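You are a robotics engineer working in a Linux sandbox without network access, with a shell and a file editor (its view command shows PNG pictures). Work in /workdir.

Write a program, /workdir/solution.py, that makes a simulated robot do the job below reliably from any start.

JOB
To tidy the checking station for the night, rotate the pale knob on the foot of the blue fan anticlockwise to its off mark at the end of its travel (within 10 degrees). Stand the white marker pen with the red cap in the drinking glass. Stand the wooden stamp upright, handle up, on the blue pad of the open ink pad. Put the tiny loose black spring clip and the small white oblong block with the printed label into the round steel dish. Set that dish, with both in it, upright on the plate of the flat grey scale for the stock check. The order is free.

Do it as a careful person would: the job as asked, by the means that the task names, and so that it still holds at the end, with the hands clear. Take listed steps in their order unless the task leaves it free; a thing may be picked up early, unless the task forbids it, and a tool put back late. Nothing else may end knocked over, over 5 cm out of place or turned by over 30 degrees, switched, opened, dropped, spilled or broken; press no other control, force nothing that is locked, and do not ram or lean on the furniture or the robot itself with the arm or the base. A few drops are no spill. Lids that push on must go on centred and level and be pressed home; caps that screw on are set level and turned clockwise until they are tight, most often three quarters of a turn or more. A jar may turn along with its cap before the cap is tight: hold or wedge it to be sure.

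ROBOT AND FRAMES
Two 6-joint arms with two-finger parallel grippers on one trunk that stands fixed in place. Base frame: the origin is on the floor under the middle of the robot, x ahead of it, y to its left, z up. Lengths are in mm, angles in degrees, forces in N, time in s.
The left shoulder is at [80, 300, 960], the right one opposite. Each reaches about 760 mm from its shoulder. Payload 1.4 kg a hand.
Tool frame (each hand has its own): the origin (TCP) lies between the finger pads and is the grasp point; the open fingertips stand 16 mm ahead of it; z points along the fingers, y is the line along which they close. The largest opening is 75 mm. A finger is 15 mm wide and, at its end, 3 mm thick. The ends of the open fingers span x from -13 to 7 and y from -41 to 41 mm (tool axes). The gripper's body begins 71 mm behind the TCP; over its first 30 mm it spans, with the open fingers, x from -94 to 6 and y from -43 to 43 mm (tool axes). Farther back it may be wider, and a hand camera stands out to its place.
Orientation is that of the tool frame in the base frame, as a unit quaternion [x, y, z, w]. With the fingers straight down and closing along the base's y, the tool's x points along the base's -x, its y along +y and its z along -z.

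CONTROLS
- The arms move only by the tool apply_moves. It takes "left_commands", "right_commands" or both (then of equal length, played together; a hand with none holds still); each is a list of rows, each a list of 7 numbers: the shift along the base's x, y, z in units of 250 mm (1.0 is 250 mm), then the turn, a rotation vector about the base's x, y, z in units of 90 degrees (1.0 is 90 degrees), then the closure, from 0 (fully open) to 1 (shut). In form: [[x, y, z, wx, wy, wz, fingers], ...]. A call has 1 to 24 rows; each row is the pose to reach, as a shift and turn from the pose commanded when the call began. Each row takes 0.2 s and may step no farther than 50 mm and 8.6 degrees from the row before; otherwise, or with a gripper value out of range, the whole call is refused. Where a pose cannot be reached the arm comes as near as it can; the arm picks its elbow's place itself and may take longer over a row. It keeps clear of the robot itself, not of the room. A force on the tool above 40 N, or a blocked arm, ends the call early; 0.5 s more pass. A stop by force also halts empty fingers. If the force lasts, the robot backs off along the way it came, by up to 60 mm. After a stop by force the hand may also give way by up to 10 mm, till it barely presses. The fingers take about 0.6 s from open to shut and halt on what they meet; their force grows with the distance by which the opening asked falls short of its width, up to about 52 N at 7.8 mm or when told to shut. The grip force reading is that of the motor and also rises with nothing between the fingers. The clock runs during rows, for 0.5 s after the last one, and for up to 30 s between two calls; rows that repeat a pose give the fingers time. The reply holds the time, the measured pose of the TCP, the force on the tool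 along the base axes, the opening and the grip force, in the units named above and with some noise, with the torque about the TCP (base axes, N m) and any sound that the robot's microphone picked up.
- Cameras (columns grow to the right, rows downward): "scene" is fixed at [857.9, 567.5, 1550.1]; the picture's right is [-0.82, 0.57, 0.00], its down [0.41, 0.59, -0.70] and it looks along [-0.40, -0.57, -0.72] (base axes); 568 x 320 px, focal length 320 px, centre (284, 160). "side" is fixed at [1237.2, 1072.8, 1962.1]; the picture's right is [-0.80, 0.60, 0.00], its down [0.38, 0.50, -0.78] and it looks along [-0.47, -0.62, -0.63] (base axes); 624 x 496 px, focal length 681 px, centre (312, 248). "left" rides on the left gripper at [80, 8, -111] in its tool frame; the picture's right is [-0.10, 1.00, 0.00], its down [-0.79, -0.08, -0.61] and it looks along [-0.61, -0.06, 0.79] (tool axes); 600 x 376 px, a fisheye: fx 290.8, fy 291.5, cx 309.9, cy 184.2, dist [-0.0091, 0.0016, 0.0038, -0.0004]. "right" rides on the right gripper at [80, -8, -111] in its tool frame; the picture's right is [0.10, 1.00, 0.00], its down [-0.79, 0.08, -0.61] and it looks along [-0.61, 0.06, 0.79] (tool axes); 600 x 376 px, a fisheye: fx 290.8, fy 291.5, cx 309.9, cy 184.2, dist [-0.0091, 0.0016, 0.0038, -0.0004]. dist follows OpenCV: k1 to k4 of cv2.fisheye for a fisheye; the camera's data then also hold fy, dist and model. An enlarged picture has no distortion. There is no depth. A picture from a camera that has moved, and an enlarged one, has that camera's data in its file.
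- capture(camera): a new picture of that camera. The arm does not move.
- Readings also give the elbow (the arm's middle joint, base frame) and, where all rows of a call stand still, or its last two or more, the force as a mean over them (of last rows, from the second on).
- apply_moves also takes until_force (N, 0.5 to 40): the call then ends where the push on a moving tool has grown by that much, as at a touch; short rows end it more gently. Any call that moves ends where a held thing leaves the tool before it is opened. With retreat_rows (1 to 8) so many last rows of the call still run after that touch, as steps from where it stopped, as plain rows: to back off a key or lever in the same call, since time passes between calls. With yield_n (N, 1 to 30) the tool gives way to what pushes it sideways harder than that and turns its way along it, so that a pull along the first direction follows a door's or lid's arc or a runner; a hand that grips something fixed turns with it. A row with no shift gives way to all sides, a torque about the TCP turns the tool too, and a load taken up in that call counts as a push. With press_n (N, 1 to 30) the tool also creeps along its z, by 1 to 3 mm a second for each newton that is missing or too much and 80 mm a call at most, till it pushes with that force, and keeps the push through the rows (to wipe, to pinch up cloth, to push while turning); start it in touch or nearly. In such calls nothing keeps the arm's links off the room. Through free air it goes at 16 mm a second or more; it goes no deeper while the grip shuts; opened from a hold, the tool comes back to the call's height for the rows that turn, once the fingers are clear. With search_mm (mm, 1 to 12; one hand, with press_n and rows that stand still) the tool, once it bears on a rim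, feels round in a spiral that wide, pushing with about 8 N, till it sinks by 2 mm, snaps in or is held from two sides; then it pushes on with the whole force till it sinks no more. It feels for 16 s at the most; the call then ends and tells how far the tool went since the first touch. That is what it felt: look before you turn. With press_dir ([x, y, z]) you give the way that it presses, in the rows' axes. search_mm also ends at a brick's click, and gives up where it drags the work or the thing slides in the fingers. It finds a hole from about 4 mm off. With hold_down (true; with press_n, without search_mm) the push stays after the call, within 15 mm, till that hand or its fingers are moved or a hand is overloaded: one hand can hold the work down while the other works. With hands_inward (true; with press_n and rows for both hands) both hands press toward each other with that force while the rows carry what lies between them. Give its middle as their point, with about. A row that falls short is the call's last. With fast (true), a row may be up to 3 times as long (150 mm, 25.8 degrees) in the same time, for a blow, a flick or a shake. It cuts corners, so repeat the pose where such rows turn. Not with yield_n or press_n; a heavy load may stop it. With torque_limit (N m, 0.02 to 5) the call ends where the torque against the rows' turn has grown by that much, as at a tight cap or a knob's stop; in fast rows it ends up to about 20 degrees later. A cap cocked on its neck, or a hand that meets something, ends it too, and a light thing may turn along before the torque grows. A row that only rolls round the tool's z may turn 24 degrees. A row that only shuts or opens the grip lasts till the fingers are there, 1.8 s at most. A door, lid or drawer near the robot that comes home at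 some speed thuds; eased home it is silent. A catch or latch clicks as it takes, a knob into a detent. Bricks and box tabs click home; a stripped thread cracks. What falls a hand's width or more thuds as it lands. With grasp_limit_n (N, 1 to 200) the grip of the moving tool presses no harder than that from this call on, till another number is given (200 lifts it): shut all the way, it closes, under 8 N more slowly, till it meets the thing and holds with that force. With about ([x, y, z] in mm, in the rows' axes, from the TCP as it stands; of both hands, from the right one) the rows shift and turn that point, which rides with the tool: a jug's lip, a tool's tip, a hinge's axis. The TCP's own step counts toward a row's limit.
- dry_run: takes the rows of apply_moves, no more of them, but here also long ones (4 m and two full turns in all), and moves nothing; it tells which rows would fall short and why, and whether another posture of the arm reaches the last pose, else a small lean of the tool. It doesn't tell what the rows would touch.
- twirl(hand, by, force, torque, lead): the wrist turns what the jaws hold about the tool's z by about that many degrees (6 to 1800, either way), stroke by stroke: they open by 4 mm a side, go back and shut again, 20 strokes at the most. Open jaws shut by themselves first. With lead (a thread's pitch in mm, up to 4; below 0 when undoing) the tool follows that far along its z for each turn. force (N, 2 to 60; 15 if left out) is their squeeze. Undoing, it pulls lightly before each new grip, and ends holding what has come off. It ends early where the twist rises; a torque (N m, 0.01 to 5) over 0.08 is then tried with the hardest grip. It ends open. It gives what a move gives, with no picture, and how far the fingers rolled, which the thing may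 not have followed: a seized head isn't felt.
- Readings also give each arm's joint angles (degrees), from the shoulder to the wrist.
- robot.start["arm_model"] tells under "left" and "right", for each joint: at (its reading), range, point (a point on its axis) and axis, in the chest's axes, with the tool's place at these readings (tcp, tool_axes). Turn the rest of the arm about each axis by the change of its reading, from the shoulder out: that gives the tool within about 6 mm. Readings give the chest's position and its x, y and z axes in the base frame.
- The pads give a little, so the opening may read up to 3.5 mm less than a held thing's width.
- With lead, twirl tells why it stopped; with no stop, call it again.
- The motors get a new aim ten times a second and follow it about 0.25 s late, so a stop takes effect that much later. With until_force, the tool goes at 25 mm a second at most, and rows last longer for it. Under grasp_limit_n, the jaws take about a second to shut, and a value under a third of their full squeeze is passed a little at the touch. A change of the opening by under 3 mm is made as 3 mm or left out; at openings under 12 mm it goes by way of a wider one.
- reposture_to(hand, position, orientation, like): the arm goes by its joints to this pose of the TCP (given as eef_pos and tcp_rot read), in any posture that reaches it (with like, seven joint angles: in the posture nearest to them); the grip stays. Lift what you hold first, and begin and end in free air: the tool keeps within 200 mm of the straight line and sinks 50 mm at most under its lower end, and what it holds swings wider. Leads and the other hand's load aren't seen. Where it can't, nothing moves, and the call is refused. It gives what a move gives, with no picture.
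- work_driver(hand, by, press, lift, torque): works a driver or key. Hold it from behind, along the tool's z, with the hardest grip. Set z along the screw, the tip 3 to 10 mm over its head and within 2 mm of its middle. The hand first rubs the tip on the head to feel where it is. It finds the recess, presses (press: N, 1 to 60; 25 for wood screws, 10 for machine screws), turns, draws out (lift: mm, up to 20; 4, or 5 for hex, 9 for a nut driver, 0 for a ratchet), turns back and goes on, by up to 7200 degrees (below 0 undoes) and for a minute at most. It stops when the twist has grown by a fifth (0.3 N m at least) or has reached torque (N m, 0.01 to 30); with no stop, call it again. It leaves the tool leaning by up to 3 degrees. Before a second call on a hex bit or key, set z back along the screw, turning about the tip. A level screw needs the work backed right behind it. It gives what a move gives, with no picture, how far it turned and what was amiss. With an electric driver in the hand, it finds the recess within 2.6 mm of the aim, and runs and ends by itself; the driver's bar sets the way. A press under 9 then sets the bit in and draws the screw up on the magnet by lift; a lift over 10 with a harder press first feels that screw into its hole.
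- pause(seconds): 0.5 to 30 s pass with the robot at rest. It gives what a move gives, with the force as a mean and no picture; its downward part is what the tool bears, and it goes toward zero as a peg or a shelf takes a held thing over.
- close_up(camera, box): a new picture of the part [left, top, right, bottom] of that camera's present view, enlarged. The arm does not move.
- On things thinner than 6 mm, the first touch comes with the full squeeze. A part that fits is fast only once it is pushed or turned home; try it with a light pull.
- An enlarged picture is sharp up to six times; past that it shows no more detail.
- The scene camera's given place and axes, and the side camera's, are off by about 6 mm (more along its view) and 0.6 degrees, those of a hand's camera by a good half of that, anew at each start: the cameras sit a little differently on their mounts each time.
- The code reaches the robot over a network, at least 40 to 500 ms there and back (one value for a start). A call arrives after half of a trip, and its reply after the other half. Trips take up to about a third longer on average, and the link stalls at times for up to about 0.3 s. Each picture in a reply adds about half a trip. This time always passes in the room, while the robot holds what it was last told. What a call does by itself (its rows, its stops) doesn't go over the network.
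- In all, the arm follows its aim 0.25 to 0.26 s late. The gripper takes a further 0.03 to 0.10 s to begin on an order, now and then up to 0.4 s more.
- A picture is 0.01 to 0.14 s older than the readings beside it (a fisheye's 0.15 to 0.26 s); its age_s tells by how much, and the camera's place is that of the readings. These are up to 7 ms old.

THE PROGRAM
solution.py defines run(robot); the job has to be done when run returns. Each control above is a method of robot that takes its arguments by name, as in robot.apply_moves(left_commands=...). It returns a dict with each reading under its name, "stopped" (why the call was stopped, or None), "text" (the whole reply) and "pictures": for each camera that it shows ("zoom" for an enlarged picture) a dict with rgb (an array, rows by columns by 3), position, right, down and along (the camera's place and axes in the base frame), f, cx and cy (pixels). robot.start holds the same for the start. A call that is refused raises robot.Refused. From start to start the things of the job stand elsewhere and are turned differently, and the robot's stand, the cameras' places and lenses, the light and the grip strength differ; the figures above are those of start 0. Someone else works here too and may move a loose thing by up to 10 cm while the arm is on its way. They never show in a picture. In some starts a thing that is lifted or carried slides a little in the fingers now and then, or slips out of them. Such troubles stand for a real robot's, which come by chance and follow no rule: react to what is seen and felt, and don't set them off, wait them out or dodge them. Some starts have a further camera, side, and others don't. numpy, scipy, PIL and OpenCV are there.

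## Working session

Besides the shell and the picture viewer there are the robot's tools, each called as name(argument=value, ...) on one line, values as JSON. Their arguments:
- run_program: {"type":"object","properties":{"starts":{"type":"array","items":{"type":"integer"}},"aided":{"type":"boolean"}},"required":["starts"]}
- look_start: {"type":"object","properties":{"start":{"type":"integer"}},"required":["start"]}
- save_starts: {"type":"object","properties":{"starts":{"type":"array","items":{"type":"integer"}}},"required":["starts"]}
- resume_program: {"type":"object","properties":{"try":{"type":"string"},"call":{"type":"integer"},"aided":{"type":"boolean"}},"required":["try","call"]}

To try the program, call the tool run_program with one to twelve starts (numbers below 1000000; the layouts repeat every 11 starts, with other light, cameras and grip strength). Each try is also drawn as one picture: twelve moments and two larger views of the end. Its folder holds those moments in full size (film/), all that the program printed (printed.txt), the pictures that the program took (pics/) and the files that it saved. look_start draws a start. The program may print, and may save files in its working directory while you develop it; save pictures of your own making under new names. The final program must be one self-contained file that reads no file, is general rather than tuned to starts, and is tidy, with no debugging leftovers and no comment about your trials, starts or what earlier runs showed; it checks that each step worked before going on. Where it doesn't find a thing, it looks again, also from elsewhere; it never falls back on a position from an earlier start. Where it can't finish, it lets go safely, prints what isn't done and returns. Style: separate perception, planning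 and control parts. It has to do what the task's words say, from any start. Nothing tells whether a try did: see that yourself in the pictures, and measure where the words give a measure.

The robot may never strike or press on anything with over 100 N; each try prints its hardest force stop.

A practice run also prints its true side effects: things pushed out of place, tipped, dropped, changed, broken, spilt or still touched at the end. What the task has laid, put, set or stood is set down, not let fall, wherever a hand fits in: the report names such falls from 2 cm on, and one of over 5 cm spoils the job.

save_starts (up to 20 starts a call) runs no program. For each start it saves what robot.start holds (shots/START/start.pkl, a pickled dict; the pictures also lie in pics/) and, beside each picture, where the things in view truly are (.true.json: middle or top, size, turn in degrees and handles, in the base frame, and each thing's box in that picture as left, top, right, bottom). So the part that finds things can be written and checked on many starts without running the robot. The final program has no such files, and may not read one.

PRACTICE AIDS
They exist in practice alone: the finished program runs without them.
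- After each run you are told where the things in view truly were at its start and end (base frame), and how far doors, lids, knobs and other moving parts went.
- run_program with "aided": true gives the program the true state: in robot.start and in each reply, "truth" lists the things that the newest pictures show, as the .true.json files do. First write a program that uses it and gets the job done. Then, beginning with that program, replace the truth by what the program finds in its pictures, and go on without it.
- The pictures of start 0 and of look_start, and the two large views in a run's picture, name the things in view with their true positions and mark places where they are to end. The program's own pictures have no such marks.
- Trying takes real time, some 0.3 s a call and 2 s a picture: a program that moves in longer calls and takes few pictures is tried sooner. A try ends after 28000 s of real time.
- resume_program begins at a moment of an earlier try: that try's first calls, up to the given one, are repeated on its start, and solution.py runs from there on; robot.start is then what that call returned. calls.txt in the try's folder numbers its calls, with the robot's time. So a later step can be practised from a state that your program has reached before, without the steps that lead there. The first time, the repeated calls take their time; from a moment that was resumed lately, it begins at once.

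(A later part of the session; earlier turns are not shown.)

```bash
cd /workdir && cat src/c_things.py | head -330
```

```text
# ======================================================================================================
# Perception: the things, and how they are found
# ======================================================================================================

class Box:
    """A box with rounded upright edges."""

    def __init__(self, low, high, rounding=1.0, colour=None):
        self.middle, self.half = np.add(high, low) / 2, np.subtract(high, low) / 2
        self.rounding, self.colour = rounding, colour
        core = self.half - (rounding, rounding, 0)
        self.vertices = (self.middle + box_corners(-core, core)[:, None] + circle(rounding, 0, 12)).reshape(-1, 3)

    def distance(self, points):
        over = np.abs(points - self.middle) - self.half + (self.rounding, self.rounding, 0)
        sideways = np.hypot(*np.moveaxis(np.maximum(over[..., :2], 0), -1, 0)) + np.minimum(over[..., :2].max(-1), 0)
        sideways, upward = sideways - self.rounding, over[..., 2]
        return np.hypot(np.maximum(sideways, 0), np.maximum(upward, 0)) + np.minimum(np.maximum(sideways, upward), 0)


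class Lathe:
    """A convex profile of (radius, height) points, spun about the z axis of a pose; filled to the axis unless hollow."""

    def __init__(self, profile, colour=None, pose=np.eye(4), hollow=False):
        profile = np.array(profile, float)
        self.colour, self.to_local = colour, inverse(pose)
        self.vertices = apply(pose, np.vstack([circle(radius, height, 32) for radius, height in profile]))
        section = profile if hollow else np.vstack([profile, profile * (-1, 1)])
        angles = np.arange(16) * np.pi / 8
        self.normals = np.vstack([ConvexHull(section).equations[:, :2], np.c_[np.cos(angles), np.sin(angles)]])
        self.normals = self.normals[hollow | (self.normals[:, 0] > -1e-6)]
        self.limits = np.max(section @ self.normals.T, 0)

    def distance(self, points):
        local = apply(self.to_local, points)
        flat = np.stack([np.hypot(local[..., 0], local[..., 1]), local[..., 2]], -1)
        return np.max(flat @ self.normals.T - self.limits, -1)


@dataclass(eq=False)
class Kind:
    """What a thing looks like, with its origin under its middle when it rests as usual."""

    name: str
    parts: list
    period: float = 2 * np.pi
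    rim: tuple = None
    tumbled: tuple = ()
    proof: float = 0.5

    def __post_init__(self):
        self.vertices = np.vstack([part.vertices for part in self.parts])
        self.vertices = self.vertices[ConvexHull(self.vertices).vertices]
        self.shown = [part for part in self.parts if part.colour]
        points = circle(*self.rim[:2]) if self.rim else np.vstack([part.vertices for part in self.shown])
        self.corners = box_corners(points.min(0), points.max(0))
        self.middle = self.corners.mean(0)
        self.radius = np.linalg.norm(points - self.middle, axis=-1).max()
        self.box = box_corners(self.vertices.min(0), self.vertices.max(0))

    @cached_property
    def skin(self):
        """Points spread over the outside."""
        edges = self.vertices[ConvexHull(self.vertices).simplices[:, :2]]
        points = np.vstack([self.vertices, *np.linspace(edges[:, 0], edges[:, 1], 12)])
        cells = np.round((points - self.middle) / max(self.radius / 6, 4))
        return points[np.unique(cells, axis=0, return_index=True)[1]]

    def rest(self, tumble=np.eye(4)):
        """The thing's pose over the origin, when it has been turned over in some way."""
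        return moved(tumble, -apply(tumble, self.middle[None])[0] * (1, 1, 0) - apply(tumble, self.vertices)[:, 2].min() * Z)


@dataclass(eq=False)
class Thing:
    kind: Kind
    pose: np.ndarray
    quality: float = 1.0
    views: list = field(default_factory=list)
    exposure: float = 0.0

    @property
    def place(self):
        return self.pose[:3, 3]

    @property
    def middle(self):
        return apply(self.pose, self.kind.middle[None])[0]

    @property
    def tilt(self):
        return np.arccos(np.clip(self.pose[2, 2], -1, 1))

    def distance(self, points):
        local = apply(inverse(self.pose), points)
        return np.min([part.distance(local) for part in self.kind.parts], 0)


ALONG_X = turn(Y, np.pi / 2)
PEN_AXIS = shift(9 * Z) @ ALONG_X
FAN_AXIS = shift([32, 0, 265]) @ ALONG_X
KNOB_SEAT = shift(65 * X)
DIAL, KNOB_TOP, RIDGE = 36.0, 50.0, np.array([15.5, 4.5, 61.3])
PAN_CENTRE, PAD_CENTRE = np.array([18.0, 0, 18]), np.array([0, 0, 14.0])
DISH_FLOOR, GLASS_FLOOR, STAMP_BALL = 13.5, 10.0, 63.0

BLOCK = Kind("block", [Box((-37, -18, 1), (37, 18, 21), 3, "grey"), Box((-36.5, -17.5, 0), (36.5, 17.5, 21)),
                       Box((-36.5, -17.5, 21), (36.5, 17.5, 22), 3, "pale")], np.pi, tumbled=(turn(X, np.pi / 2),))
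CLIP = Kind("clip", [Box((-15, -2.3, 0.4), (4, 1.2, 13.6), 0.3, "black"), Box((3, -1.8, 0.4), (14, 1.6, 13.6), 0.3, "black"),
                     Box((13, -1, 1), (19.5, 1.7, 13), 0.8, "black"),
                     *(Lathe([(3.3, low), (3.3, low + 1.8)], "black", shift([-15, 2.8, 0])) for low in (0, 12.2))],
            tumbled=(turn(X, np.pi), turn(X, 1.62), turn(X, -1.44)), proof=0.6)
PEN = Kind("pen", [Lathe([(8.4, -67.5), (8.4, -59)], "red", PEN_AXIS), Lathe([(8.4, -59), (8.4, 20)], "pale", PEN_AXIS),
                   Lathe([(9.2, 23), (9.2, 64), (7, 67.5)], "red", PEN_AXIS)])
STAMP = Kind("stamp", [Box((-31, -15, 5), (31, 15, 19), 3, "orange"), Box((-30, -15, 0), (30, 15, 5)),
                       Lathe([(8.5, 19), (7.5, 36)], "orange"),
                       Lathe([(7.5, 36), (13.5, 52), (15.5, 62), (14.5, 69), (10.5, 75), (4, 78)], "orange")],
             np.pi, tumbled=(turn(X, np.pi / 2), turn(Y, 106 * DEG)))
DISH = Kind("dish", [Lathe([(60, 0), (66, DISH_FLOOR)]), Lathe([(64, 8), (66, 8), (75, 42), (72, 42)], hollow=True)],
            0, rim=(74, 42, "glint"), proof=0.55)
GLASS = Kind("glass", [Lathe([(34, 0), (35, GLASS_FLOOR)]), Lathe([(31, 0), (34, 0), (40, 92), (37, 92)], hollow=True)],
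             0, rim=(38.8, 92, "dark line"), proof=0.4)
PAD = Kind("ink pad", [Box((-31.5, -50.5, 13.5), (31.5, 50.5, 14), 1, "blue"), Box((-36, -55, 0), (36, 55, 15)),
                       Box((38, -54, 0), (108, 54, 6), 1, "grey")])
SCALE = Kind("scale", [Box((-110, -85, 13), (110, 85, 18), 15, "pale"), Box((-108, -83, 0), (108, 83, 13), 15),
                       Box((-99, -30, 18), (-75, 30, 18.2), 1, "green"), Box((-97, -66, 18), (-75, -44, 21), 10)])
FAN = Kind("fan", [Lathe([(104, 3), (104, 12), (85, 20), (28, 36)], "blue"), Lathe([(34.5, 10), (34.5, 36)], "blue", KNOB_SEAT),
                   Lathe([(24, 36), (17, 120)], "blue"), Lathe([(16, 36), (14, KNOB_TOP)], "pale", KNOB_SEAT),
                   Lathe([(20, 120), (20, 230)]), Lathe([(55, -142), (55, -40)], None, FAN_AXIS),
                   Box((-220, -70, 0), (-95, 70, 15)),
                   Lathe([(60, -55), (110, -40), (136, -6), (136, 6), (122, 28), (90, 47), (35, 58)], None, FAN_AXIS)])
KNOB = Kind("knob", [Lathe([(15.8, 36), (14, KNOB_TOP)], "grey"),
                     Box((-RIDGE[0], -RIDGE[1], KNOB_TOP), RIDGE, 2, "grey")], np.pi)
COUNTER = Kind("counter", [Box((-29, -35, 2), (29, 35, 44), 6, "green"), Box((-32, -48, 0), (32, 48, 2)),
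                           Lathe([(12, 55), (12, 61)], "pale", shift([2, 11, 0])),
                           Lathe([(7.5, 54), (7.5, 59)], "red", shift([2, -21, 0])), Box((-12, -30, 44), (16, 25, 56), 12)],
               proof=0.4)

HOMES = {DISH: SCALE, BLOCK: DISH, CLIP: DISH, STAMP: PAD, PEN: GLASS}
FLOORS = {SCALE: PAN_CENTRE[2], PAD: PAD_CENTRE[2], DISH: DISH_FLOOR}


def level_under(points, things):
    """The height of what a thing would rest on, if it were let down at some points."""
    level = np.full(points.shape[:-1], BENCH)
    for thing in things:
        if thing.kind in FLOORS:
            floor = thing.place[2] + FLOORS[thing.kind]
            level = np.where(thing.distance(points * (1, 1, 0) + (floor - 2) * Z) < 0, np.maximum(level, floor), level)
    return level


def ramp(values, low, high):
    return np.clip((values - low) / (high - low), 0, 1)


def likeness(tints, colour):
    """From 0 to 1: how well tints (log brightness, red over green, green over blue) match a colour."""
    light, red, yellow = np.moveaxis(tints, -1, 0)
    warmth, green = red + yellow, yellow - red
    neutral = ramp(warmth, 0.28, 0.13) * ramp(warmth, -0.5, -0.25)
    return {"pale": lambda: neutral * ramp(light, 0.1, 0.35),
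            "grey": lambda: neutral,
            "green": lambda: neutral * ramp(green, 0.05, 0.12),
            "black": lambda: ramp(light + 2 * warmth, 0.25, -0.1) * ramp(light, 0.15, -0.1) * ramp(warmth, -0.5, -0.25),
            "red": lambda: ramp(green, -0.25, -0.5) * ramp(red, 0.3, 0.5),
            "blue": lambda: ramp(warmth, -0.25, -0.55),
            "orange": lambda: ramp(warmth + green + light / 4, 0.52, 0.72) * ramp(green, -0.1, 0),
            "wood": lambda: ramp(warmth, 0.12, 0.25) * ramp(green, 0.12, 0.06) * ramp(light, -0.9, -0.6)}[colour]()


def outline(kind, pose, eye, spacing):
    """Points on the edges that a thing shows to an eye, their outward normals and the colours inside of them."""
    if kind.rim:
        count = int(2 * np.pi * kind.rim[0] / spacing)
        points = apply(pose, circle(*kind.rim[:2], count))
        return points, unit(np.cross(np.roll(points, -1, 0) - np.roll(points, 1, 0), points - eye)), np.full(count, kind.rim[2])
    ahead = apply(pose, kind.middle[None])[0] - eye
    axes = np.linalg.svd(ahead[None])[2][1:]

    def flat(points):
        return (points - eye) @ axes.T * (ahead @ ahead) / np.maximum((points - eye) @ ahead, 1.0)[:, None]

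    parts = [apply(pose, part.vertices) for part in kind.shown]
    hulls = [ConvexHull(flat(vertices)) for vertices in parts]
    edges = []
    for part, vertices, hull in zip(kind.shown, parts, hulls):
        loop = vertices[np.r_[hull.vertices, hull.vertices[0]]]
        marks = np.r_[0, np.cumsum(np.linalg.norm(np.diff(flat(loop), axis=0), axis=-1))]
        along = np.linspace(0, marks[-1], int(marks[-1] / spacing) + 4, endpoint=False) + 0.01
        index = np.searchsorted(marks, along) - 1
        steps = loop[index + 1] - loop[index]
        points = loop[index] + steps * ((along - marks[index]) / np.diff(marks)[index])[:, None]
        normals = unit(np.cross(steps, points - eye))
        normals *= np.sign(np.sum(normals * (points - vertices.mean(0)), -1, keepdims=True))
        keep = np.ones(len(points), bool)
        for other, cover in zip(kind.shown, hulls):
            if other is not part and (other.colour == part.colour or other.vertices[:, 2].mean() > part.vertices[:, 2].mean() + 1):
                keep &= np.max(flat(points + 1.5 * normals) @ cover.equations[:, :2].T + cover.equations[:, 2], -1) > 0
        edges.append((points[keep], normals[keep], np.full(keep.sum(), part.colour)))
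    return [np.concatenate(column) for column in zip(*edges)]


def edge_evidence(view, points, normals, colours, reach):
    """For each edge point and each offset along its normal: how much the picture shows that edge there."""
    pixel = np.linalg.norm(points.mean(0) - view.place) / view.focal[0]
    step = max(reach / 16, 0.6 * pixel, 0.2)
    width = max(int(round((1.6 + pixel) / step)), 2)
    offsets = step * np.arange(-int(reach / step) - 1 - width, int(reach / step) + 2 + width)
    pixels = view.project(points[:, None] + offsets[:, None] * normals[:, None])
    tints, clear = view.tints(pixels, step / pixel), sample(view.clear, pixels) > 0.99
    windows = np.lib.stride_tricks.sliding_window_view
    light = windows(tints[..., 0], 2 * width + 1, 1)
    if colours[0] == "dark line":
        evidence = ramp(np.minimum(light[..., 0], light[..., -1]) - light[..., width - 1:width + 2].mean(-1), 0.03, 0.25)
    elif colours[0] == "glint":
        change = np.linalg.norm(np.diff(tints * (1, 1.5, 1.5), axis=1), axis=-1)
        evidence = np.tanh(np.maximum(windows(change, 2 * width, 1) @ np.hanning(2 * width + 2)[1:-1] - 0.08, 0) / 0.35)
    else:
        match = np.zeros(clear.shape)
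        for colour in set(colours):
            match[colours == colour] = likeness(tints[colours == colour], colour)
        by_colour = 0.65 * (1 - match[:, -width:].mean(1, keepdims=True))
        match, tints = windows(match, 2 * width + 1, 1), windows(tints, 2 * width + 1, 1)
        inside, outside = match[..., :width].mean(-1), match[..., -width:].mean(-1)
        contrast = np.linalg.norm(tints[..., :width].mean(-1) - tints[..., -width:].mean(-1), axis=-1)
        evidence = by_colour * np.maximum(inside - outside, 0) + (1 - by_colour) * inside * np.tanh(contrast / 0.3)
    seen = windows(clear, 2 * width + 1, 1).all(-1)
    return offsets[width:-width], evidence * seen, seen[:, seen.shape[1] // 2], pixel


SIGHT_STEPS = np.r_[np.arange(7, 120, 3), np.arange(120, 600, 25)]


def sightlines(thing, view, others, reach):
    """A thing's edge points that a view can see, with the evidence along their normals."""
    points, normals, colours = outline(thing.kind, thing.pose, view.place, np.clip(thing.kind.radius / 9, 2, 7))
    offsets, evidence, seen, pixel = edge_evidence(view, points, normals, colours, reach)
    for other in others:
        if passes_near(view.place, thing, other):
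            steps = SIGHT_STEPS[SIGHT_STEPS < np.linalg.norm(view.place - thing.middle)]
            seen &= other.distance(points[:, None] + steps[:, None] * unit(view.place - points)[:, None]).min(-1) > 0.5
    return points[seen], normals[seen], offsets, evidence[seen], seen.mean(), pixel


def passes_near(eye, thing, other):
    way = np.linspace(thing.middle, eye, 12)
    return other.kind is not GLASS and other.distance(way).min() < thing.kind.radius + 20


LEVEL = np.diag([25, 25, 0, 0, 0, 0.5])
FREE = np.diag([25, 25, 25, 0.4, 0.4, 0.5])
UPRIGHT = np.diag([12, 12, 3, 0.25, 0.25, 0.25])


def fit(thing, views, others=(), reaches=(10, 5, 2.5), freedom=LEVEL):
    """The thing, moved to where its edges lie on those in the views, and rated by how much of them shows.

    The rows of freedom are the shifts and turns (about its middle) by which it is likely to be off.
    """
    thing = Thing(thing.kind, thing.pose, 0.0, list(views))
    views = [view for view in views if view.shows(apply(thing.pose, thing.kind.corners))]
    used = np.zeros(len(freedom))
    for reach in reaches if views else ():
        equations = [edge_equations(thing, view, others, reach) for view in views]
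        slopes, misses, weights = (np.concatenate(column) for column in zip(*equations))
        slopes, step = slopes @ freedom.T, np.zeros(len(freedom))
        for tolerance in np.geomspace(reach, max(reach / 6, 0.6), 5):
            weighted = slopes.T * weights / (1 + ((misses - slopes @ step) / tolerance) ** 2) ** 2
            step = np.linalg.solve(weighted @ slopes + np.eye(len(step)), weighted @ misses - used)
        used += step
        thing.pose = moved(pivoted(thing.pose, thing.middle, step @ freedom[:, 3:]), step @ freedom[:, :3])
    shown = 0.0
    for view in views:
        _, _, offsets, evidence, share, pixel = sightlines(thing, view, others, 2.0)
        if share > 0.25:
            shown += evidence[:, np.abs(offsets) < 1.2 + pixel / 2].max(1).mean() * share / (0.5 + pixel)
            thing.exposure += share / (0.5 + pixel)
    thing.quality = 0.0 if is_dark_side(thing, others) else shown / max(thing.exposure, 0.25)
    return thing


def is_dark_side(thing, others):
    """Whether a match for the clip is rather the dark side of another thing: right by it, and not on top of it."""
    middle = thing.middle[None]
    return (thing.kind is CLIP and not BENCH < level_under(middle, others)[0] < middle[0, 2]
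            and any(other.distance(middle)[0] < 9 for other in others))


def edge_equations(thing, view, others, reach):
    """How a thing's edge points move across their edges with its pose, how far they should, and how surely."""
    points, normals, offsets, evidence, share, pixel = sightlines(thing, view, others, reach)
    favoured = evidence * (1 - 0.4 * (offsets / offsets[-1]) ** 2)
    peak = evidence ** 3 * (np.abs(offsets - offsets[favoured.argmax(1), None]) < 1.0 + pixel)
    weights = favoured.max(1) ** 2 / (0.5 + pixel ** 2) * 16 * share / max(len(points), 1)
    return np.c_[normals, np.cross(points - thing.middle, normals)], peak @ offsets / (peak.sum(1) + 1e-9), weights


def best_fit(kind, poses, views, others=(), reach=10, freedom=LEVEL):
    """The best of the fits that start from many guesses."""
    rough = sorted((fit(Thing(kind, pose), views, others, (reach,), freedom) for pose in poses), key=rating)
    return max((fit(thing, views, others, (0.7 * reach, 0.4 * reach, 2), freedom) for thing in rough[-4:]), key=rating)


def rating(thing):
    return thing.quality


class Plans:
    """Views laid over each other as seen from above, to search a part of the bench in."""

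    def __init__(self, views, low, high):
        self.views, self.grid = views, Grid(np.array(low, float), np.array(high, float), 2.0)
        self.layers = {}

    def layer(self, colour, height):
        """How much the views agree on a colour at each place of some height."""
        key = colour, int(round(height / 4))
        if key not in self.layers:
            stations = {}
            for view in self.views:
                pixels, coarseness = view.plan_pixels(self.grid, height)
                weight = cv2.erode(sample(view.clear, pixels), square(3)) * (coarseness < 6) / (1 + coarseness ** 2 / 4)
                if view.place[2] > height + 25 and weight.any():
                    match = self.likeness(view.tints(pixels, 1.5 / np.median(coarseness[weight > 0])), colour)
                    known = stations.get(view.station, 0 * weight[None])
                    stations[view.station] = np.where(weight > known[0], [weight, weight * np.log(match + 0.15)], known)
            weights, total = np.sum([*stations.values(), np.zeros((2, *self.grid.shape), np.float32)], 0)
            layer = (np.exp(total / (weights + 1e-6)) - 0.15) * weights / (weights + 0.05)
            self.layers[key] = self.small_spots(layer) if colour == "black" else layer
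```

```bash
cd /workdir && cat src/c_things.py | tail -n +331
```

```text
        return self.layers[key]

    def small_spots(self, layer):
        """A layer without its long patches, such as leads, edges and shadows."""
        _, labels, boxes, _ = cv2.connectedComponentsWithStats((layer > 0.22).astype(np.uint8))
        long = np.hypot(boxes[:, 2], boxes[:, 3]) * self.grid.cell > 75
        long[0] = False
        return layer * (1 - cv2.dilate(long[labels].astype(np.uint8), square(5)))

    @staticmethod
    def likeness(tints, colour):
        light = np.ascontiguousarray(tints[..., 0])
        if colour == "dark line":
            return ramp(cv2.morphologyEx(light, cv2.MORPH_BLACKHAT, square(5)), 0.05, 0.3)
        if colour == "glint":
            return ramp(cv2.morphologyEx(light, cv2.MORPH_GRADIENT, square(2)), 0.08, 0.45)
        return likeness(tints, colour)

    def patterns(self, kind, pose):
        """For each coloured part: its colour, its height and a kernel that answers to its plan."""
        half = int((kind.radius + np.linalg.norm(kind.middle[:2]) + 16) / self.grid.cell)
        places = self.grid.cell * np.mgrid[-half:half + 1, -half:half + 1].transpose(1, 2, 0)
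        if kind.rim:
            off = np.abs(np.linalg.norm(places, axis=-1) - kind.rim[0])
            yield kind.rim[2], kind.rim[1], (off < 1.6) / np.sum(off < 1.6) - (np.abs(off - 7) < 3) / np.sum(np.abs(off - 7) < 3)
        for part in kind.shown:
            vertices = apply(pose, part.vertices)
            if np.ptp(vertices[:, 2]) < 60:
                walls = ConvexHull(vertices[:, :2]).equations
                off = np.max(places @ walls[:, :2].T + walls[:, 2], -1)
                inside, around = off < 0, (off > 3) & (off < 12)
                yield part.colour, vertices[:, 2].mean(), inside / inside.sum() - around / around.sum()

    def guesses(self, kind, rest, level, others, count):
        """The likeliest poses of a thing that rests in some way on a level."""
        period = kind.period if rest[2, 2] > 0.99 else 2 * np.pi
        yaws = np.arange(0, max(period, 0.01), np.clip(7 / kind.radius, 0.1, 0.26))
        poses = turn(Z, yaws) @ rest
        scores = np.array([np.mean([cv2.filter2D(self.layer(colour, level + height), -1, kernel.astype(np.float32))
                                    for colour, height, kernel in self.patterns(kind, pose)], 0) for pose in poses])
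        if level == BENCH:
            span = int(2 * (kind.radius + 30) / self.grid.cell)
            scores *= ramp(cv2.blur(self.layer("wood", BENCH), (span, span)), 0.03, 0.15)
        cells = np.argwhere(scores.max(0) > 0.06)
        feet = np.insert(self.grid.places(cells), 2, level + 5, 1)
        wrong = np.abs(level_under(feet, others) - level) > 2
        for other in others:
            wrong |= other.distance(feet) < 4
        scores[(slice(None), *cells[wrong].T)] = 0
        for _ in range(count):
            index, row, column = np.unravel_index(scores.argmax(), scores.shape)
            if scores[index, row, column] > 0.06:
                yield Thing(kind, moved(poses[index], np.r_[self.grid.places((row, column)), level]), scores[index, row, column])
            alike = np.abs(wrap(yaws - yaws[index], max(period, 0.01))) < 0.6
            scores[alike, max(row - 6, 0):row + 7, max(column - 6, 0):column + 7] = 0

    def find(self, kind, others, level=BENCH, tumbled=False):
        """Matches for a kind of thing on some level, where no other thing is."""
        found = []
        for rest in [kind.rest(tumble) for tumble in kind.tumbled] if tumbled else [np.eye(4)]:
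            for guess in self.guesses(kind, rest, level, others, 12):
                if len(found) < 3 or max(thing.quality for thing in found) < 0.72:
                    found.append(fit(guess, best_views(guess, self.views), others, (8, 5, 3, 2)))
        return found


def best_views(thing, views, count=5):
    """The views that show a thing largest, one from each station."""
    corners = apply(thing.pose, thing.kind.corners)
    size = {view: view.shows(corners) ** 2 * view.focal[0] / np.linalg.norm(thing.middle - view.place) for view in views}
    best = {view.station: view for view in sorted(size, key=size.get) if size[view] > 0}
    return sorted(best.values(), key=size.get, reverse=True)[:count]


class Clutter:
    """Places amid the bench where no view shows its wood and no known thing stands: something low lies there."""

    TOP = BENCH + 45

    def __init__(self, views, things):
        self.grid = Grid(np.array([200.0, -700.0]), np.array([920.0, 760.0]), 4.0)
        wood, seen = np.zeros((2, *self.grid.shape), np.float32)
        for view in views:
            pixels, coarseness = view.plan_pixels(self.grid, BENCH)
            shown = (sample(view.clear, pixels) > 0.99) & (coarseness < 8)
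            wood += shown * likeness(view.tints(pixels, 2), "wood")
            seen += shown
        free = (wood > 0.5) & (wood > 0.15 * seen)
        bench = np.zeros(self.grid.shape, np.uint8)
        fill_hull(bench, np.argwhere(cv2.erode(free.astype(np.uint8), square(9)))[:, ::-1], 1)
        cells = np.argwhere(bench & ~free & (seen > 0))
        for thing in things:
            cells = cells[thing.distance(np.insert(self.grid.places(cells), 2, BENCH + 12, 1)) > 30]
        covered = np.zeros(self.grid.shape, np.uint8)
        covered[tuple(cells.T)] = 1
        covered = cv2.morphologyEx(covered, cv2.MORPH_OPEN, square(7))
        self.away = np.minimum(cv2.distanceTransform(1 - covered, cv2.DIST_L2, 5) * self.grid.cell, 200)

    def distance(self, points):
        columns, rows = np.moveaxis(np.clip(self.grid.pixels(points).round(), 0, np.array(self.grid.shape[::-1]) - 1), -1, 0)
        away, above = self.away[rows.astype(int), columns.astype(int)], points[..., 2] - self.TOP
        return np.where(away > 0, np.hypot(away, np.maximum(above, 0)), above)


class Workplace:
    """Keeps track of the things on the bench."""

    KINDS = (FAN, SCALE, DISH, PAD, COUNTER, GLASS, BLOCK, PEN, STAMP, CLIP)
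    LOW, HIGH = np.array([270, -560]), np.array([840, 600])

    def __init__(self):
        self.things = {}
        self.missing = set(self.KINDS)
        self.clutter = None

    def others(self, *kinds):
        return [thing for thing in self.things.values() if thing.kind not in kinds]

    def contents(self, kind):
        """The kinds of thing that lie in the dish, if that is what is asked about."""
        return [part for part in (CLIP, BLOCK) if kind is DISH and self.is_placed(part)]

    def note(self, thing):
        """Notes a thing's new pose. What lies in it has gone along."""
        for part in self.contents(thing.kind):
            self.things[part].pose = thing.pose @ inverse(self.things[DISH].pose) @ self.things[part].pose
        self.things[thing.kind] = thing

    def survey(self, views):
        """Looks all over the bench for the missing things."""
        plans = Plans(views, self.LOW, self.HIGH)
        for kind in self.KINDS:
            if kind in self.missing:
                self.search(kind, plans)

    def search_near(self, kind, views, reach=170):
        spot = self.things[kind].middle[:2]
        low = np.clip(spot - reach, self.LOW, self.HIGH - reach)
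        return self.search(kind, Plans(views, low, np.minimum(low + 2 * reach, self.HIGH)))

    def search(self, kind, plans):
        """Looks for a thing on the bench, on other things and in its home, standing as usual or fallen over."""
        others = self.others(kind)
        floors = [thing.place[2] + FLOORS[thing.kind] for thing in others if thing.kind in FLOORS and kind in HOMES]
        found = []
        for tumbled, level in itertools.product((False, True), (BENCH, *floors)):
            if all(thing.quality < 0.72 for thing in found):
                found += plans.find(kind, others, level, tumbled)
        if kind in (PEN, BLOCK) and HOMES[kind] in self.things and all(thing.quality < 0.72 for thing in found):
            found.append(self.fit_at_home(kind, plans.views))
        return bool(found) and self.accept(max(found, key=rating))

    def fit_at_home(self, kind, views):
        """The best match for the pen as it may lean in the glass, or for the block as it may lie in the dish."""
        foot = self.things[HOMES[kind]].place
        if kind is PEN:
            ends, leans, ways = combinations((-1, 1), degrees(12, 30, 18), degrees(0, 330, 30))
            feet = foot + (GLASS_FLOOR + 4) * Z - 36 * np.tan(leans)[:, None] * heading(ways)
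            poses, freedom = shift(feet) @ turn(Z, ways) @ turn(Y, leans) @ pen_on_end(ends), UPRIGHT
        else:
            spots = foot + np.vstack([DISH_FLOOR * Z, circle(20, DISH_FLOOR, 6)])
            poses, freedom = (shift(spots)[:, None] @ turn(Z, degrees(0, 160, 20))).reshape(-1, 4, 4), LEVEL
        return best_fit(kind, poses, best_views(Thing(kind, poses[0]), views, 3), self.others(kind), 12, freedom)

    def match(self, kind, views):
        """A thing as new views show it about where it was."""
        if kind is PEN and self.is_placed(PEN):
            return self.fit_at_home(PEN, views)
        known, others = self.things[kind], self.others(kind)
        views = best_views(known, views)
        flips = pivoted(known.pose, known.middle, np.pi * known.pose[:3, :3].T) if kind is CLIP else ()
        thing = best_fit(kind, [known.pose, *flips], views, others)
        if self.is_placed(kind) and len(views) > 1 and thing.quality < 0.7:
            tilted = fit(thing, views, others, (10, 7, 4, 2), FREE)
            if tilted.quality > thing.quality + 0.12 and np.linalg.norm(tilted.middle - known.middle) < 22:
                return tilted
        return thing

    def accept(self, thing):
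        """Takes a match as the thing's new pose, if it is good enough."""
        if thing.quality > thing.kind.proof:
            self.note(thing)
            self.missing.discard(thing.kind)
        return thing.quality > thing.kind.proof

    def is_placed(self, kind):
        """Whether a thing, as last seen, is where it belongs."""
        if kind not in self.things or HOMES.get(kind) not in self.things:
            return False
        thing = self.things[kind]
        pose = inverse(self.things[HOMES[kind]].pose) @ thing.pose
        points, middle = apply(pose, kind.vertices), apply(pose, kind.middle[None])[0]
        lowest = points[points[:, 2].argmin()]
        if kind is PEN:
            return np.hypot(*lowest[:2]) < 42 and abs(pose[2, 0]) > 0.7
        if kind is STAMP:
            return thing.tilt < 10 * DEG and np.all(np.abs(middle[:2]) < (12, 18)) and lowest[2] > 7
        if kind is DISH:
            return thing.tilt < 6 * DEG and np.all(np.abs(middle - PAN_CENTRE)[:2] < 18) and lowest[2] > 9
        return np.hypot(*middle[:2]) < 62 and 0 < middle[2] < 42


def pen_on_end(upper_end):
    """The pen's pose when it stands at the origin with its cap up (1) or down (-1)."""
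    return shift(67.5 * Z) @ turn(Y, -upper_end * np.pi / 2) @ shift(-9 * Z)


def read_knob(fan, views):
    """The knob, and how far its ridge stands clockwise of the off mark."""
    seat = Thing(KNOB, fan.pose @ KNOB_SEAT)
    views = best_views(seat, views)
    knob = best_fit(KNOB, seat.pose @ turn(Z, degrees(0, 160, 20)), views, (), 7)
    if knob.quality < KNOB.proof:
        raise Trouble("the fan's knob cannot be made out")
    off = find_off_mark(knob.place, yaw_of(fan.pose) + np.pi, views)
    return knob, wrap(off - yaw_of(knob.pose) - 70 * DEG, np.pi) + 70 * DEG


def find_off_mark(axis, expected, views):
    """The direction of the figure 0 on the dial. The figures 1 and 2 follow it clockwise, 60 degrees apart."""
    ways = expected + degrees(-150, 30, 1)
    ring = axis + DIAL * Z + np.arange(23.5, 30)[:, None, None] * heading(ways)
    ink = np.zeros(len(ways))
    for view in views:
        pixels = view.project(ring)
        red = sample(view.rgb, pixels)[..., 0] * (sample(view.clear, pixels) > 0.99)
        ink += cv2.morphologyEx(red, cv2.MORPH_TOPHAT, np.ones((1, 15), np.uint8)).mean(0)
    ink = np.convolve(ink, np.hanning(21), "same")
    comb = ink[20:41] + ink[80:101] + ink[140:161]
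    return ways[140 + comb.argmax()] if 0 < comb.argmax() < 20 else expected


def fit_load(load, tool, views):
    """A held thing, in the tool's frame, where views show it. It may have slid, swung or sagged between the pads."""
    expected, pads, (x, y, z) = tool @ load.pose, apply(tool, PAD_SPOT[None])[0], tool[:3, :3].T
    turns = np.array([0.09 * x, 0.12 * y, 0.07 * z])
    freedom = np.block([[np.array([2.5 * x, y, 2.5 * z]), np.zeros((3, 3))],
                        [np.cross(turns, apply(expected, load.kind.middle[None]) - pads), turns]])
    views = best_views(Thing(load.kind, expected), views)
    seen = fit(Thing(load.kind, expected), views, (), (5, 3, 2), freedom)
    if seen.quality < 0.8:
        most = 12 if load.kind is DISH else 72
        slides, swings, sags = combinations((0, 8), degrees(-most, most, 12), degrees(-7, 7, 7))
        poses = moved(expected, slides[:, None] * unit(y[2] * y - Z))
        poses = pivoted(poses, pads, swings[:, None] * y + sags[:, None] * x)
        other = best_fit(load.kind, poses, views, (), 7, freedom)
        seen = other if other.quality > max(seen.quality + 0.08, 0.6) else seen
    return Thing(load.kind, inverse(tool) @ seen.pose, seen.quality, views)
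```

```bash
cd /workdir && cat src/d_planning.py
```

```text
# ======================================================================================================
# Planning
# ======================================================================================================

def strain(value, least, enough):
    """A cost that is 0 from enough on, 1 at the least that will do, and endless below that."""
    return np.where(value < least, np.inf, np.clip((enough - value) / (enough - least), 0, 1) ** 2)


def bearing(hand, points):
    """The direction in which points lie from an arm's base."""
    return np.arctan2(*np.moveaxis(points - hand.chain.points[0], -1, 0)[1::-1])


class Obstacles:
    """Tells how near an arm comes to the things on the bench."""

    FAR = 105.0

    def __init__(self, things, clutter):
        self.things, self.clutter = list(things), clutter

    def without(self, kind):
        return Obstacles([thing for thing in self.things if thing.kind is not kind], self.clutter)

    def distance(self, points):
        nearest = np.minimum(self.clutter.distance(points), self.FAR)
        for thing in self.things:
            box = apply(thing.pose, thing.kind.box)
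            close = np.all((points > box.min(0) - self.FAR) & (points < box.max(0) + self.FAR), -1)
            nearest[close] = np.minimum(nearest[close], thing.distance(points[close]))
        return nearest

    def gaps(self, hand, joints, opening, load=None, floor=None):
        """The gap left by an arm's body, and that left by its fingers and their load, which may come down on a floor."""
        centres, radii = hand.body.bulk(joints)
        body = np.min(np.minimum(self.distance(centres), centres[..., 2] - BENCH) - radii, -1)
        points = np.vstack([finger_points(opening), apply(load.pose, load.kind.skin) if load else np.empty((0, 3))])
        points = apply(hand.chain.forward(joints), points)
        if floor is not None:
            points[..., 2] = np.maximum(points[..., 2], floor + 12)
        return body, np.minimum(self.distance(points), points[..., 2] - BENCH).min(-1)

    def cost(self, hand, poses, opening, load=None, floor=None):
        """How awkward each straight way is; poses holds a row of tool poses for each way."""
        joints, room = hand.solve(poses)
        cost = 2 * strain(room.min(-1), 0.5 * DEG, 12 * DEG)
        fine = np.isfinite(cost)
        if fine.any():
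            body, fingers = self.gaps(hand, joints[fine], opening, load, floor)
            cost[fine] += 4 * strain(body.min(-1), 4, 25) + 4 * strain(fingers.min(-1), 1.5, 10)
        return cost


def ways_in(poses, approaches):
    """For each tool pose, a few poses on the straight way to it from an offset."""
    return moved(poses[:, None], np.array([0, 0.25, 0.55, 1])[:, None] * approaches[:, None])


def lowest_finger(poses, opening):
    return apply(poses, finger_points(opening, -20))[..., 2].min(-1)


# ---- Looking ------------------------------------------------------------------------------------------

def plan_look(hand, thing, obstacles, taken=()):
    """A tool pose from which the hand's camera sees a thing from near and above, and not as from the places taken."""
    target, size = thing.middle, min(thing.kind.radius, 110)
    yaws, pitches, rolls, aims, ranges = combinations(
        bearing(hand, target) + degrees(-60, 60, 20), degrees(-20, 70, 10), degrees(-90, 90, 30), degrees(20, 28, 8),
        90 + (60 + 1.5 * size) * np.array([1, 1.25, 1.6]))
    poses = tool_axes(yaws, pitches, rolls)
    rays = np.einsum("nab,nb->na", poses[:, :3, :3], np.c_[-np.sin(aims), 0 * aims, np.cos(aims)])
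    eyes = target - ranges[:, None] * rays
    poses[:, :3, 3] = eyes - poses[:, :3, :3] @ hand.lens[:3, 3]
    joints, room = hand.solve(poses)
    cost = (3 * strain(room, 3 * DEG, 18 * DEG) + 4 * strain(-rays[:, 2], 0.3, 0.95) + ranges / 250 + 0.2 * np.abs(rolls)
            + 0.1 * np.abs(joints - hand.joints).sum(-1))
    for place in taken:
        cost += 2 * ramp(rays @ unit(target - place), 0.82, 1)
    best = np.argsort(cost)[:300]
    best = best[np.isfinite(cost[best])]
    if not len(best):
        return None
    sight = np.linspace(target + (size + 5) * -rays[best], eyes[best], 14, axis=1)
    cost = (cost[best] + 3 * strain(np.minimum(*obstacles.gaps(hand, joints[best], FULL_OPENING)), 18, 40)
            + 3 * ramp(obstacles.without(GLASS).without(thing.kind).distance(sight).min(-1), 12, 0))
    return poses[best[cost.argmin()]] if cost.min() < np.inf else None


# ---- Picking up and setting down ----------------------------------------------------------------------

@dataclass
class Handling:
    """How a kind of thing is held. Pinches are rows of a point, a closing axis and a width, in its own frame.

    The margin is the room beside each open finger. Tilts and skews are how far the fingers may be out of square with
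    the thing, which they then turn as they shut. The sag is how far its weight turns it in the pads.
    """

    pinches: list
    margin: float
    force: float
    weight: float
    tilts: np.ndarray = (0.0,)
    skews: np.ndarray = (0.0,)
    keep_level: bool = False
    sag: float = 0.0


def rim_pinch(angle):
    outward = heading(angle)
    return np.r_[70.5 * outward + 31 * Z, unit(outward - 0.25 * Z), 3]


HANDLING = {
    BLOCK: Handling([np.r_[0, 0, 11, Y, 36], np.r_[0, 0, 11, Z, 22]], 11, 35, 0.5, degrees(-24, 24, 4),
                    degrees(-14, 14, 14)),
    CLIP: Handling([np.r_[-1, -1, 7, Y, 4], np.r_[-3, -1, 7, Z, 12]], 11, 30, 0.0, degrees(-24, 24, 4),
                   degrees(-45, 45, 15)),
    PEN: Handling([np.r_[end, 0, 9, 0, np.cos(angle), np.sin(angle), 17.5]
                   for end in (-40, 40) for angle in degrees(0, 170, 10)], 11, 35, 0.2, skews=degrees(-20, 20, 20)),
    STAMP: Handling([np.r_[STAMP_BALL * Z - 2 * Z, heading(angle), 31] for angle in degrees(0, 170, 10)], 12, 35, 0.4,
                    degrees(-16, 16, 8), keep_level=True),
    DISH: Handling([rim_pinch(angle) for angle in degrees(0, 350, 10)], 12, 200, 2.9, degrees(-5, 5, 5),
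                   keep_level=True, sag=6 * DEG)}
PAD_SPOT = np.array([-3.0, 0, 4])
RELEASE_PLAY = 16.0


@dataclass
class Grasp:
    """A way to take a thing from its origin. The load is the thing as it then sits in the tool's frame."""

    pose: np.ndarray
    approach: np.ndarray
    width: float
    opening: float
    origin: np.ndarray
    load: Thing
    cost: float


@dataclass
class Release:
    pose: np.ndarray
    approach: np.ndarray
    cost: float


def pinch_poses(thing, pinch, floor, opening):
    """Tool poses for a pinch, how the thing would sit in the shut fingers for each, and how poor that hold is."""
    handling = HANDLING[thing.kind]
    point, axis, width = apply(thing.pose, pinch[None, :3])[0], thing.pose[:3, :3] @ pinch[3:6], pinch[6]
    down = unit(axis[2] * axis - Z)
    frame = np.eye(4)
    frame[:3, :3] = np.transpose([np.cross(axis, down), axis, down])
    flips, skews, leans, tilts = combinations((0, np.pi), handling.skews, degrees(-70, 70, 5), handling.tilts)
    poses = frame @ turn(Z, flips + skews) @ turn(Y, leans) @ turn(X, tilts)
    poses[:, :3, 3] = point - poses[:, :3, :3] @ PAD_SPOT
    poses[:, 2, 3] += np.maximum(floor + 1.5 - lowest_finger(poses, opening), 0)
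    spots = apply(inverse(poses), point[None])[:, 0]
    loads = inverse(poses) @ thing.pose
    if thing.kind is not STAMP:
        loads = pivoted(loads, spots, np.cos(flips)[:, None] * np.cross(axis @ poses[:, :3, :3], Y))
    tipping = unit(np.cross(Z, thing.middle - point)) @ poses[:, :3, :3]
    loads = pivoted(moved(loads, -spots * Y), spots, handling.sag * tipping)
    bite = 16 - spots[:, 2] - width / 2 * np.abs(np.tan(tilts)) * (thing.kind is BLOCK)
    edge = np.minimum(FINGER_EDGE - spots[:, 0], spots[:, 0] + 23 - spots[:, 2])
    hold = 2 * strain(bite, 1, 9) + 2 * strain(edge, 1.5, 7) + strain(-poses[:, 2, 2], 0.25, 0.8) + 0.3 * leans ** 2
    return poses, loads, hold + (tilts / (20 * DEG)) ** 2 + np.abs(skews) / (15 * DEG)


def plan_grasps(hand, thing, obstacles):
    """The ways for a hand to take a thing, the best first."""
    handling, grasps = HANDLING[thing.kind], []
    floor = apply(thing.pose, thing.kind.vertices)[:, 2].min()
    for pinch in handling.pinches:
        if abs(thing.pose[2, :3] @ pinch[3:6]) < 0.55:
            opening = pinch[6] + 2 * handling.margin
            poses, loads, own = pinch_poses(thing, pinch, floor, opening)
            fine = np.isfinite(own) & (hand.solve(poses)[1] > 0)
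            for slant, extra in ((0.6, 0), (1.2, 0.1), (0, 0.2)) if fine.any() else ():
                approaches = 60 * unit((1 - slant) * Z - slant * poses[fine, :3, 2])
                costs = own[fine] + extra + obstacles.cost(hand, ways_in(poses[fine], approaches), opening, None, floor)
                for pose, approach, load, cost in zip(poses[fine], approaches, loads[fine], costs):
                    if cost < np.inf:
                        grasps.append(Grasp(pose, approach, pinch[6], opening, thing.pose, Thing(thing.kind, load), cost))
    return sorted(grasps, key=lambda grasp: grasp.cost)


def goals(grasp, home):
    """Poses in which a held thing would be rightly placed, a cost for each, and how high to come in from."""
    load, foot = grasp.load, home.place
    if load.kind is PEN:
        leans, ways, spins = combinations(degrees(0, 16, 8), degrees(0, 315, 45), degrees(0, 345, 15))
        gripped_end = np.sign(inverse(load.pose)[0, 3])
        feet = foot + (GLASS_FLOOR + 9 * np.sin(leans))[:, None] * Z - 55 * np.tan(leans)[:, None] * heading(ways)
        poses = shift(feet) @ turn(Z, ways) @ turn(Y, leans) @ turn(Z, spins - ways) @ pen_on_end(gripped_end)
        wanted = (leans > 0) | (ways == 0)
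        return poses[wanted], (2 * leans + 0.3 * (gripped_end < 0))[wanted], 100.0
    if load.kind is STAMP:
        halves, skews = combinations((-np.pi / 2, np.pi / 2), degrees(-30, 30, 5))
        return home.pose @ shift(PAD_CENTRE) @ turn(Z, halves + skews), (skews / (20 * DEG)) ** 2, 25.0
    if load.kind is DISH:
        poses = home.pose @ shift(PAN_CENTRE) @ turn(Z, degrees(0, 355, 5))
        return poses, np.zeros(len(poses)), 16.0
    small = load.kind is CLIP
    offsets = np.vstack([np.zeros(3), circle(20, 0, 8), circle(40, 0, 12 if small else 0)])
    rest = max((load.kind.rest(tumble) for tumble in (np.eye(4), *load.kind.tumbled)),
               key=lambda pose: pose[2, :3] @ (grasp.pose @ load.pose)[2, :3])
    tips = degrees(-36, 36, 12) if small else degrees(-10, 10, 10)
    yaws, spots, nods, rolls = combinations(degrees(0, 340, 20), np.arange(len(offsets)), tips, degrees(-12, 12, 12))
    poses = turn(Z, yaws) @ turn(Y, nods) @ turn(X, rolls) @ rest
    sunk = apply(poses, load.kind.vertices)[..., 2].min(-1, keepdims=True)
    costs = (1 if small else 4) * np.hypot(nods, rolls) + (40 - np.linalg.norm(offsets, axis=-1)[spots]) / 100
    return moved(poses, foot + (DISH_FLOOR - sunk) * Z + offsets[spots]), costs, 50.0


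def plan_release(hand, grasp, home, obstacles, earlier=None):
    """The best way to set down what a grasp holds, near an earlier plan if need be; None if there is none."""
    load = grasp.load
    targets, own, height = goals(grasp, home)
    poses = targets @ inverse(load.pose)
    floor = apply(targets[0], load.kind.vertices)[:, 2].min()
    opening = grasp.width + RELEASE_PLAY
    own = own + strain(lowest_finger(poses, opening) - floor, -4, 1)
    if HANDLING[load.kind].keep_level:
        own += 0.2 * np.abs(hand.solve(poses)[0] - hand.solve(grasp.pose)[0])[:, 5] ** 2
    if earlier:
        own += np.minimum(pose_gap(poses, earlier.pose) / 50, 1.5)
    approaches = np.tile(height * Z, (len(poses), 1))
    obstacles = obstacles.without(load.kind)
    best = np.argsort(own + 2 * strain(hand.solve(poses)[1], 0.5 * DEG, 12 * DEG))[:900]
    best = best[np.argsort(own[best] + obstacles.cost(hand, poses[best, None], opening, load, floor))[:40]]
    costs = own[best] + obstacles.cost(hand, ways_in(poses[best], approaches[best]), opening, load, floor)
    index = best[costs.argmin()]
    return Release(poses[index], approaches[index], costs.min()) if costs.min() < np.inf else None


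def plan_transfer(hand, thing, home, obstacles):
    """The grasp that costs least together with its release, and that cost."""
    best, least, tried = None, np.inf, []
    for grasp in plan_grasps(hand, thing, obstacles):
        if grasp.cost >= least or len(tried) > 40:
            break
        if all(pose_gap(grasp.pose, other) > 21 for other in tried):
            tried.append(grasp.pose)
            release = plan_release(hand, grasp, home, obstacles)
            if release and grasp.cost + release.cost < least:
                best, least = grasp, grasp.cost + release.cost
    return best, least


def clip_goes_first(hands, workplace):
    """Whether to bring the clip to the dish before that is on the scale, where it leaves less room around the clip."""
    def cost(dish):
        obstacles = Obstacles([dish, *workplace.others(DISH)], workplace.clutter)
        return min(plan_transfer(hand, workplace.things[CLIP], dish, obstacles)[1] for hand in hands)

    if workplace.missing & {CLIP, DISH, SCALE} or workplace.is_placed(DISH):
        return False
    return cost(workplace.things[DISH]) < cost(Thing(DISH, workplace.things[SCALE].pose @ shift(PAN_CENTRE))) + 3


# ---- The knob -----------------------------------------------------------------------------------------

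@dataclass
class Stroke:
    """The flat end of the shut fingers, lying on its side, pushes the knob's ridge round by its near end.

    The fan's cage leaves no room for the gripper to take hold of the knob. The track is the way of the fingers' left
    corner, in a frame that stands on the knob's axis. It comes in over the knob's rim and ends on the knob's top.
    """

    frame: np.ndarray
    axes: np.ndarray

    CORNER = np.array([-6.5, 0, 16])
    TRACK = np.array([(-52, 14, 57), (-36, 6, 57), (-15, -1, 57), (-10, -5, 56.5), (-5, -6, 54), (6, -8.5, 54)])
    RIM = -16.0

    def pose(self, along):
        """The tool's pose at some distance along the frame's x."""
        corner = np.array([np.interp(along, self.TRACK[:, 0], column) for column in self.TRACK.T])
        return shift(apply(self.frame, corner[None])[0] - self.axes[..., :3, :3] @ self.CORNER) @ self.axes

    def miss(self, pose, along):
        """How far the fingers' corner is from its place on the track, with the tool at a pose."""
        return (apply(pose, self.CORNER[None]) - apply(self.pose(along), self.CORNER[None]))[0]

    @property
    def standby(self):
        return self.pose(self.TRACK[0, 0])


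def plan_stroke(hand, knob, setting, obstacles):
    """The best way for a hand to push the knob anticlockwise by its setting, up to 80 degrees, and its cost."""
    ahead = bearing(hand, knob.place)
    start = ahead - np.pi / 2 - setting / 2
    start += wrap(yaw_of(knob.pose) - start, np.pi)
    way = start + min(setting, 82 * DEG) + 47 * DEG
    yaws, pitches, rolls = combinations(way + degrees(-21, 30, 3), degrees(42, 78, 3), degrees(-100, -80, 10))
    strokes = Stroke(shift(knob.place) @ turn(Z, way), tool_axes(yaws, pitches, rolls))
    poses = np.stack([strokes.pose(along) for along in Stroke.TRACK[:, 0]], 1)
    costs = (obstacles.cost(hand, poses, 0.0, None, knob.place[2] + RIDGE[2]) + 2 * (rolls + np.pi / 2) ** 2
             + 12 * (yaws - way) ** 2 + 3 * (pitches - 69 * DEG) ** 2)
    return Stroke(strokes.frame, strokes.axes[costs.argmin()]), costs.min()


# ---- Routes -------------------------------------------------------------------------------------------

def rest_pose(hand):
    """Where a hand waits, out of the way of the other hand and of the cameras."""
    outward = np.sign(hand.chain.points[0, 1])
    return shift([230, outward * 430, 1000]) @ tool_axes(outward * 35 * DEG, 20 * DEG)


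def swing(hand, start, end, level):
    """Joint angles from one tool pose to another, and the room along them. A level swing keeps the tool's lean."""
    (first, last), rooms = hand.solve(np.array([start, end]))
    shares = np.linspace(0, 1, 4 + int(np.abs(last - first).max() / (3 * DEG)))
    if not level:
        return first + shares[:, None] * (last - first), rooms[1:]
    base = hand.chain.points[0]
    about_base = shift(base) @ turn(Z, shares * (bearing(hand, end[:3, 3]) - bearing(hand, start[:3, 3]))) @ shift(-base)
    return hand.solve(about_base @ between(start, inverse(about_base[-1]) @ end, shares))


def detours(hand, start, end):
    """Rows of poses to pass through between two poses, from the lowest and shortest on."""
    def over(pose, height, drawn_in):
        return moved(pose, max(height - pose[2, 3], 0) * Z - drawn_in * heading(bearing(hand, pose[:3, 3])))

    yield []
    low = min(start[2, 3], end[2, 3])
    for rise, drawn_in in itertools.product((15, 30, 50, 75, 105, 140, 190), (0, 50, 120)):
        first, second = over(start, low + rise, drawn_in), over(end, low + rise, drawn_in)
        yield from ([first], [second], [first, second])
    for drawn_in in (0, 60, 130):
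        yield [over(start, start[2, 3] + 40, drawn_in), rest_pose(hand), over(end, end[2, 3] + 40, drawn_in)]


def plan_route(hand, end, obstacles, opening, load=None):
    """Legs of joint angles that take the tool to a pose, well clear of everything."""
    start, level = hand.pose, bool(load) and HANDLING[load.kind].keep_level
    ends = hand.solve(np.array([start, end]))[0]
    at_ends = np.minimum(*obstacles.gaps(hand, ends, opening, load))
    for wanted in (14 if load else 25, 7):
        for stops in detours(hand, start, end):
            poses = [start, *stops, end]
            legs, rooms = zip(*(swing(hand, a, b, level) for a, b in zip(poses, poses[1:]) if not np.allclose(a, b) or len(poses) == 2))
            if np.concatenate(rooms).min() > -1 * DEG:
                path = np.vstack(legs)
                travel = np.linalg.norm(hand.chain.forward(path)[:, None, :3, 3] - [start[:3, 3], end[:3, 3]], axis=-1)
                needed = np.minimum(wanted, np.min(at_ends - 2 + 0.08 * travel, -1))
                if np.all(np.minimum(*obstacles.gaps(hand, path, opening, load)) >= needed):
                    return legs
    raise Trouble(f"no free way for the {hand.side} arm")
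```

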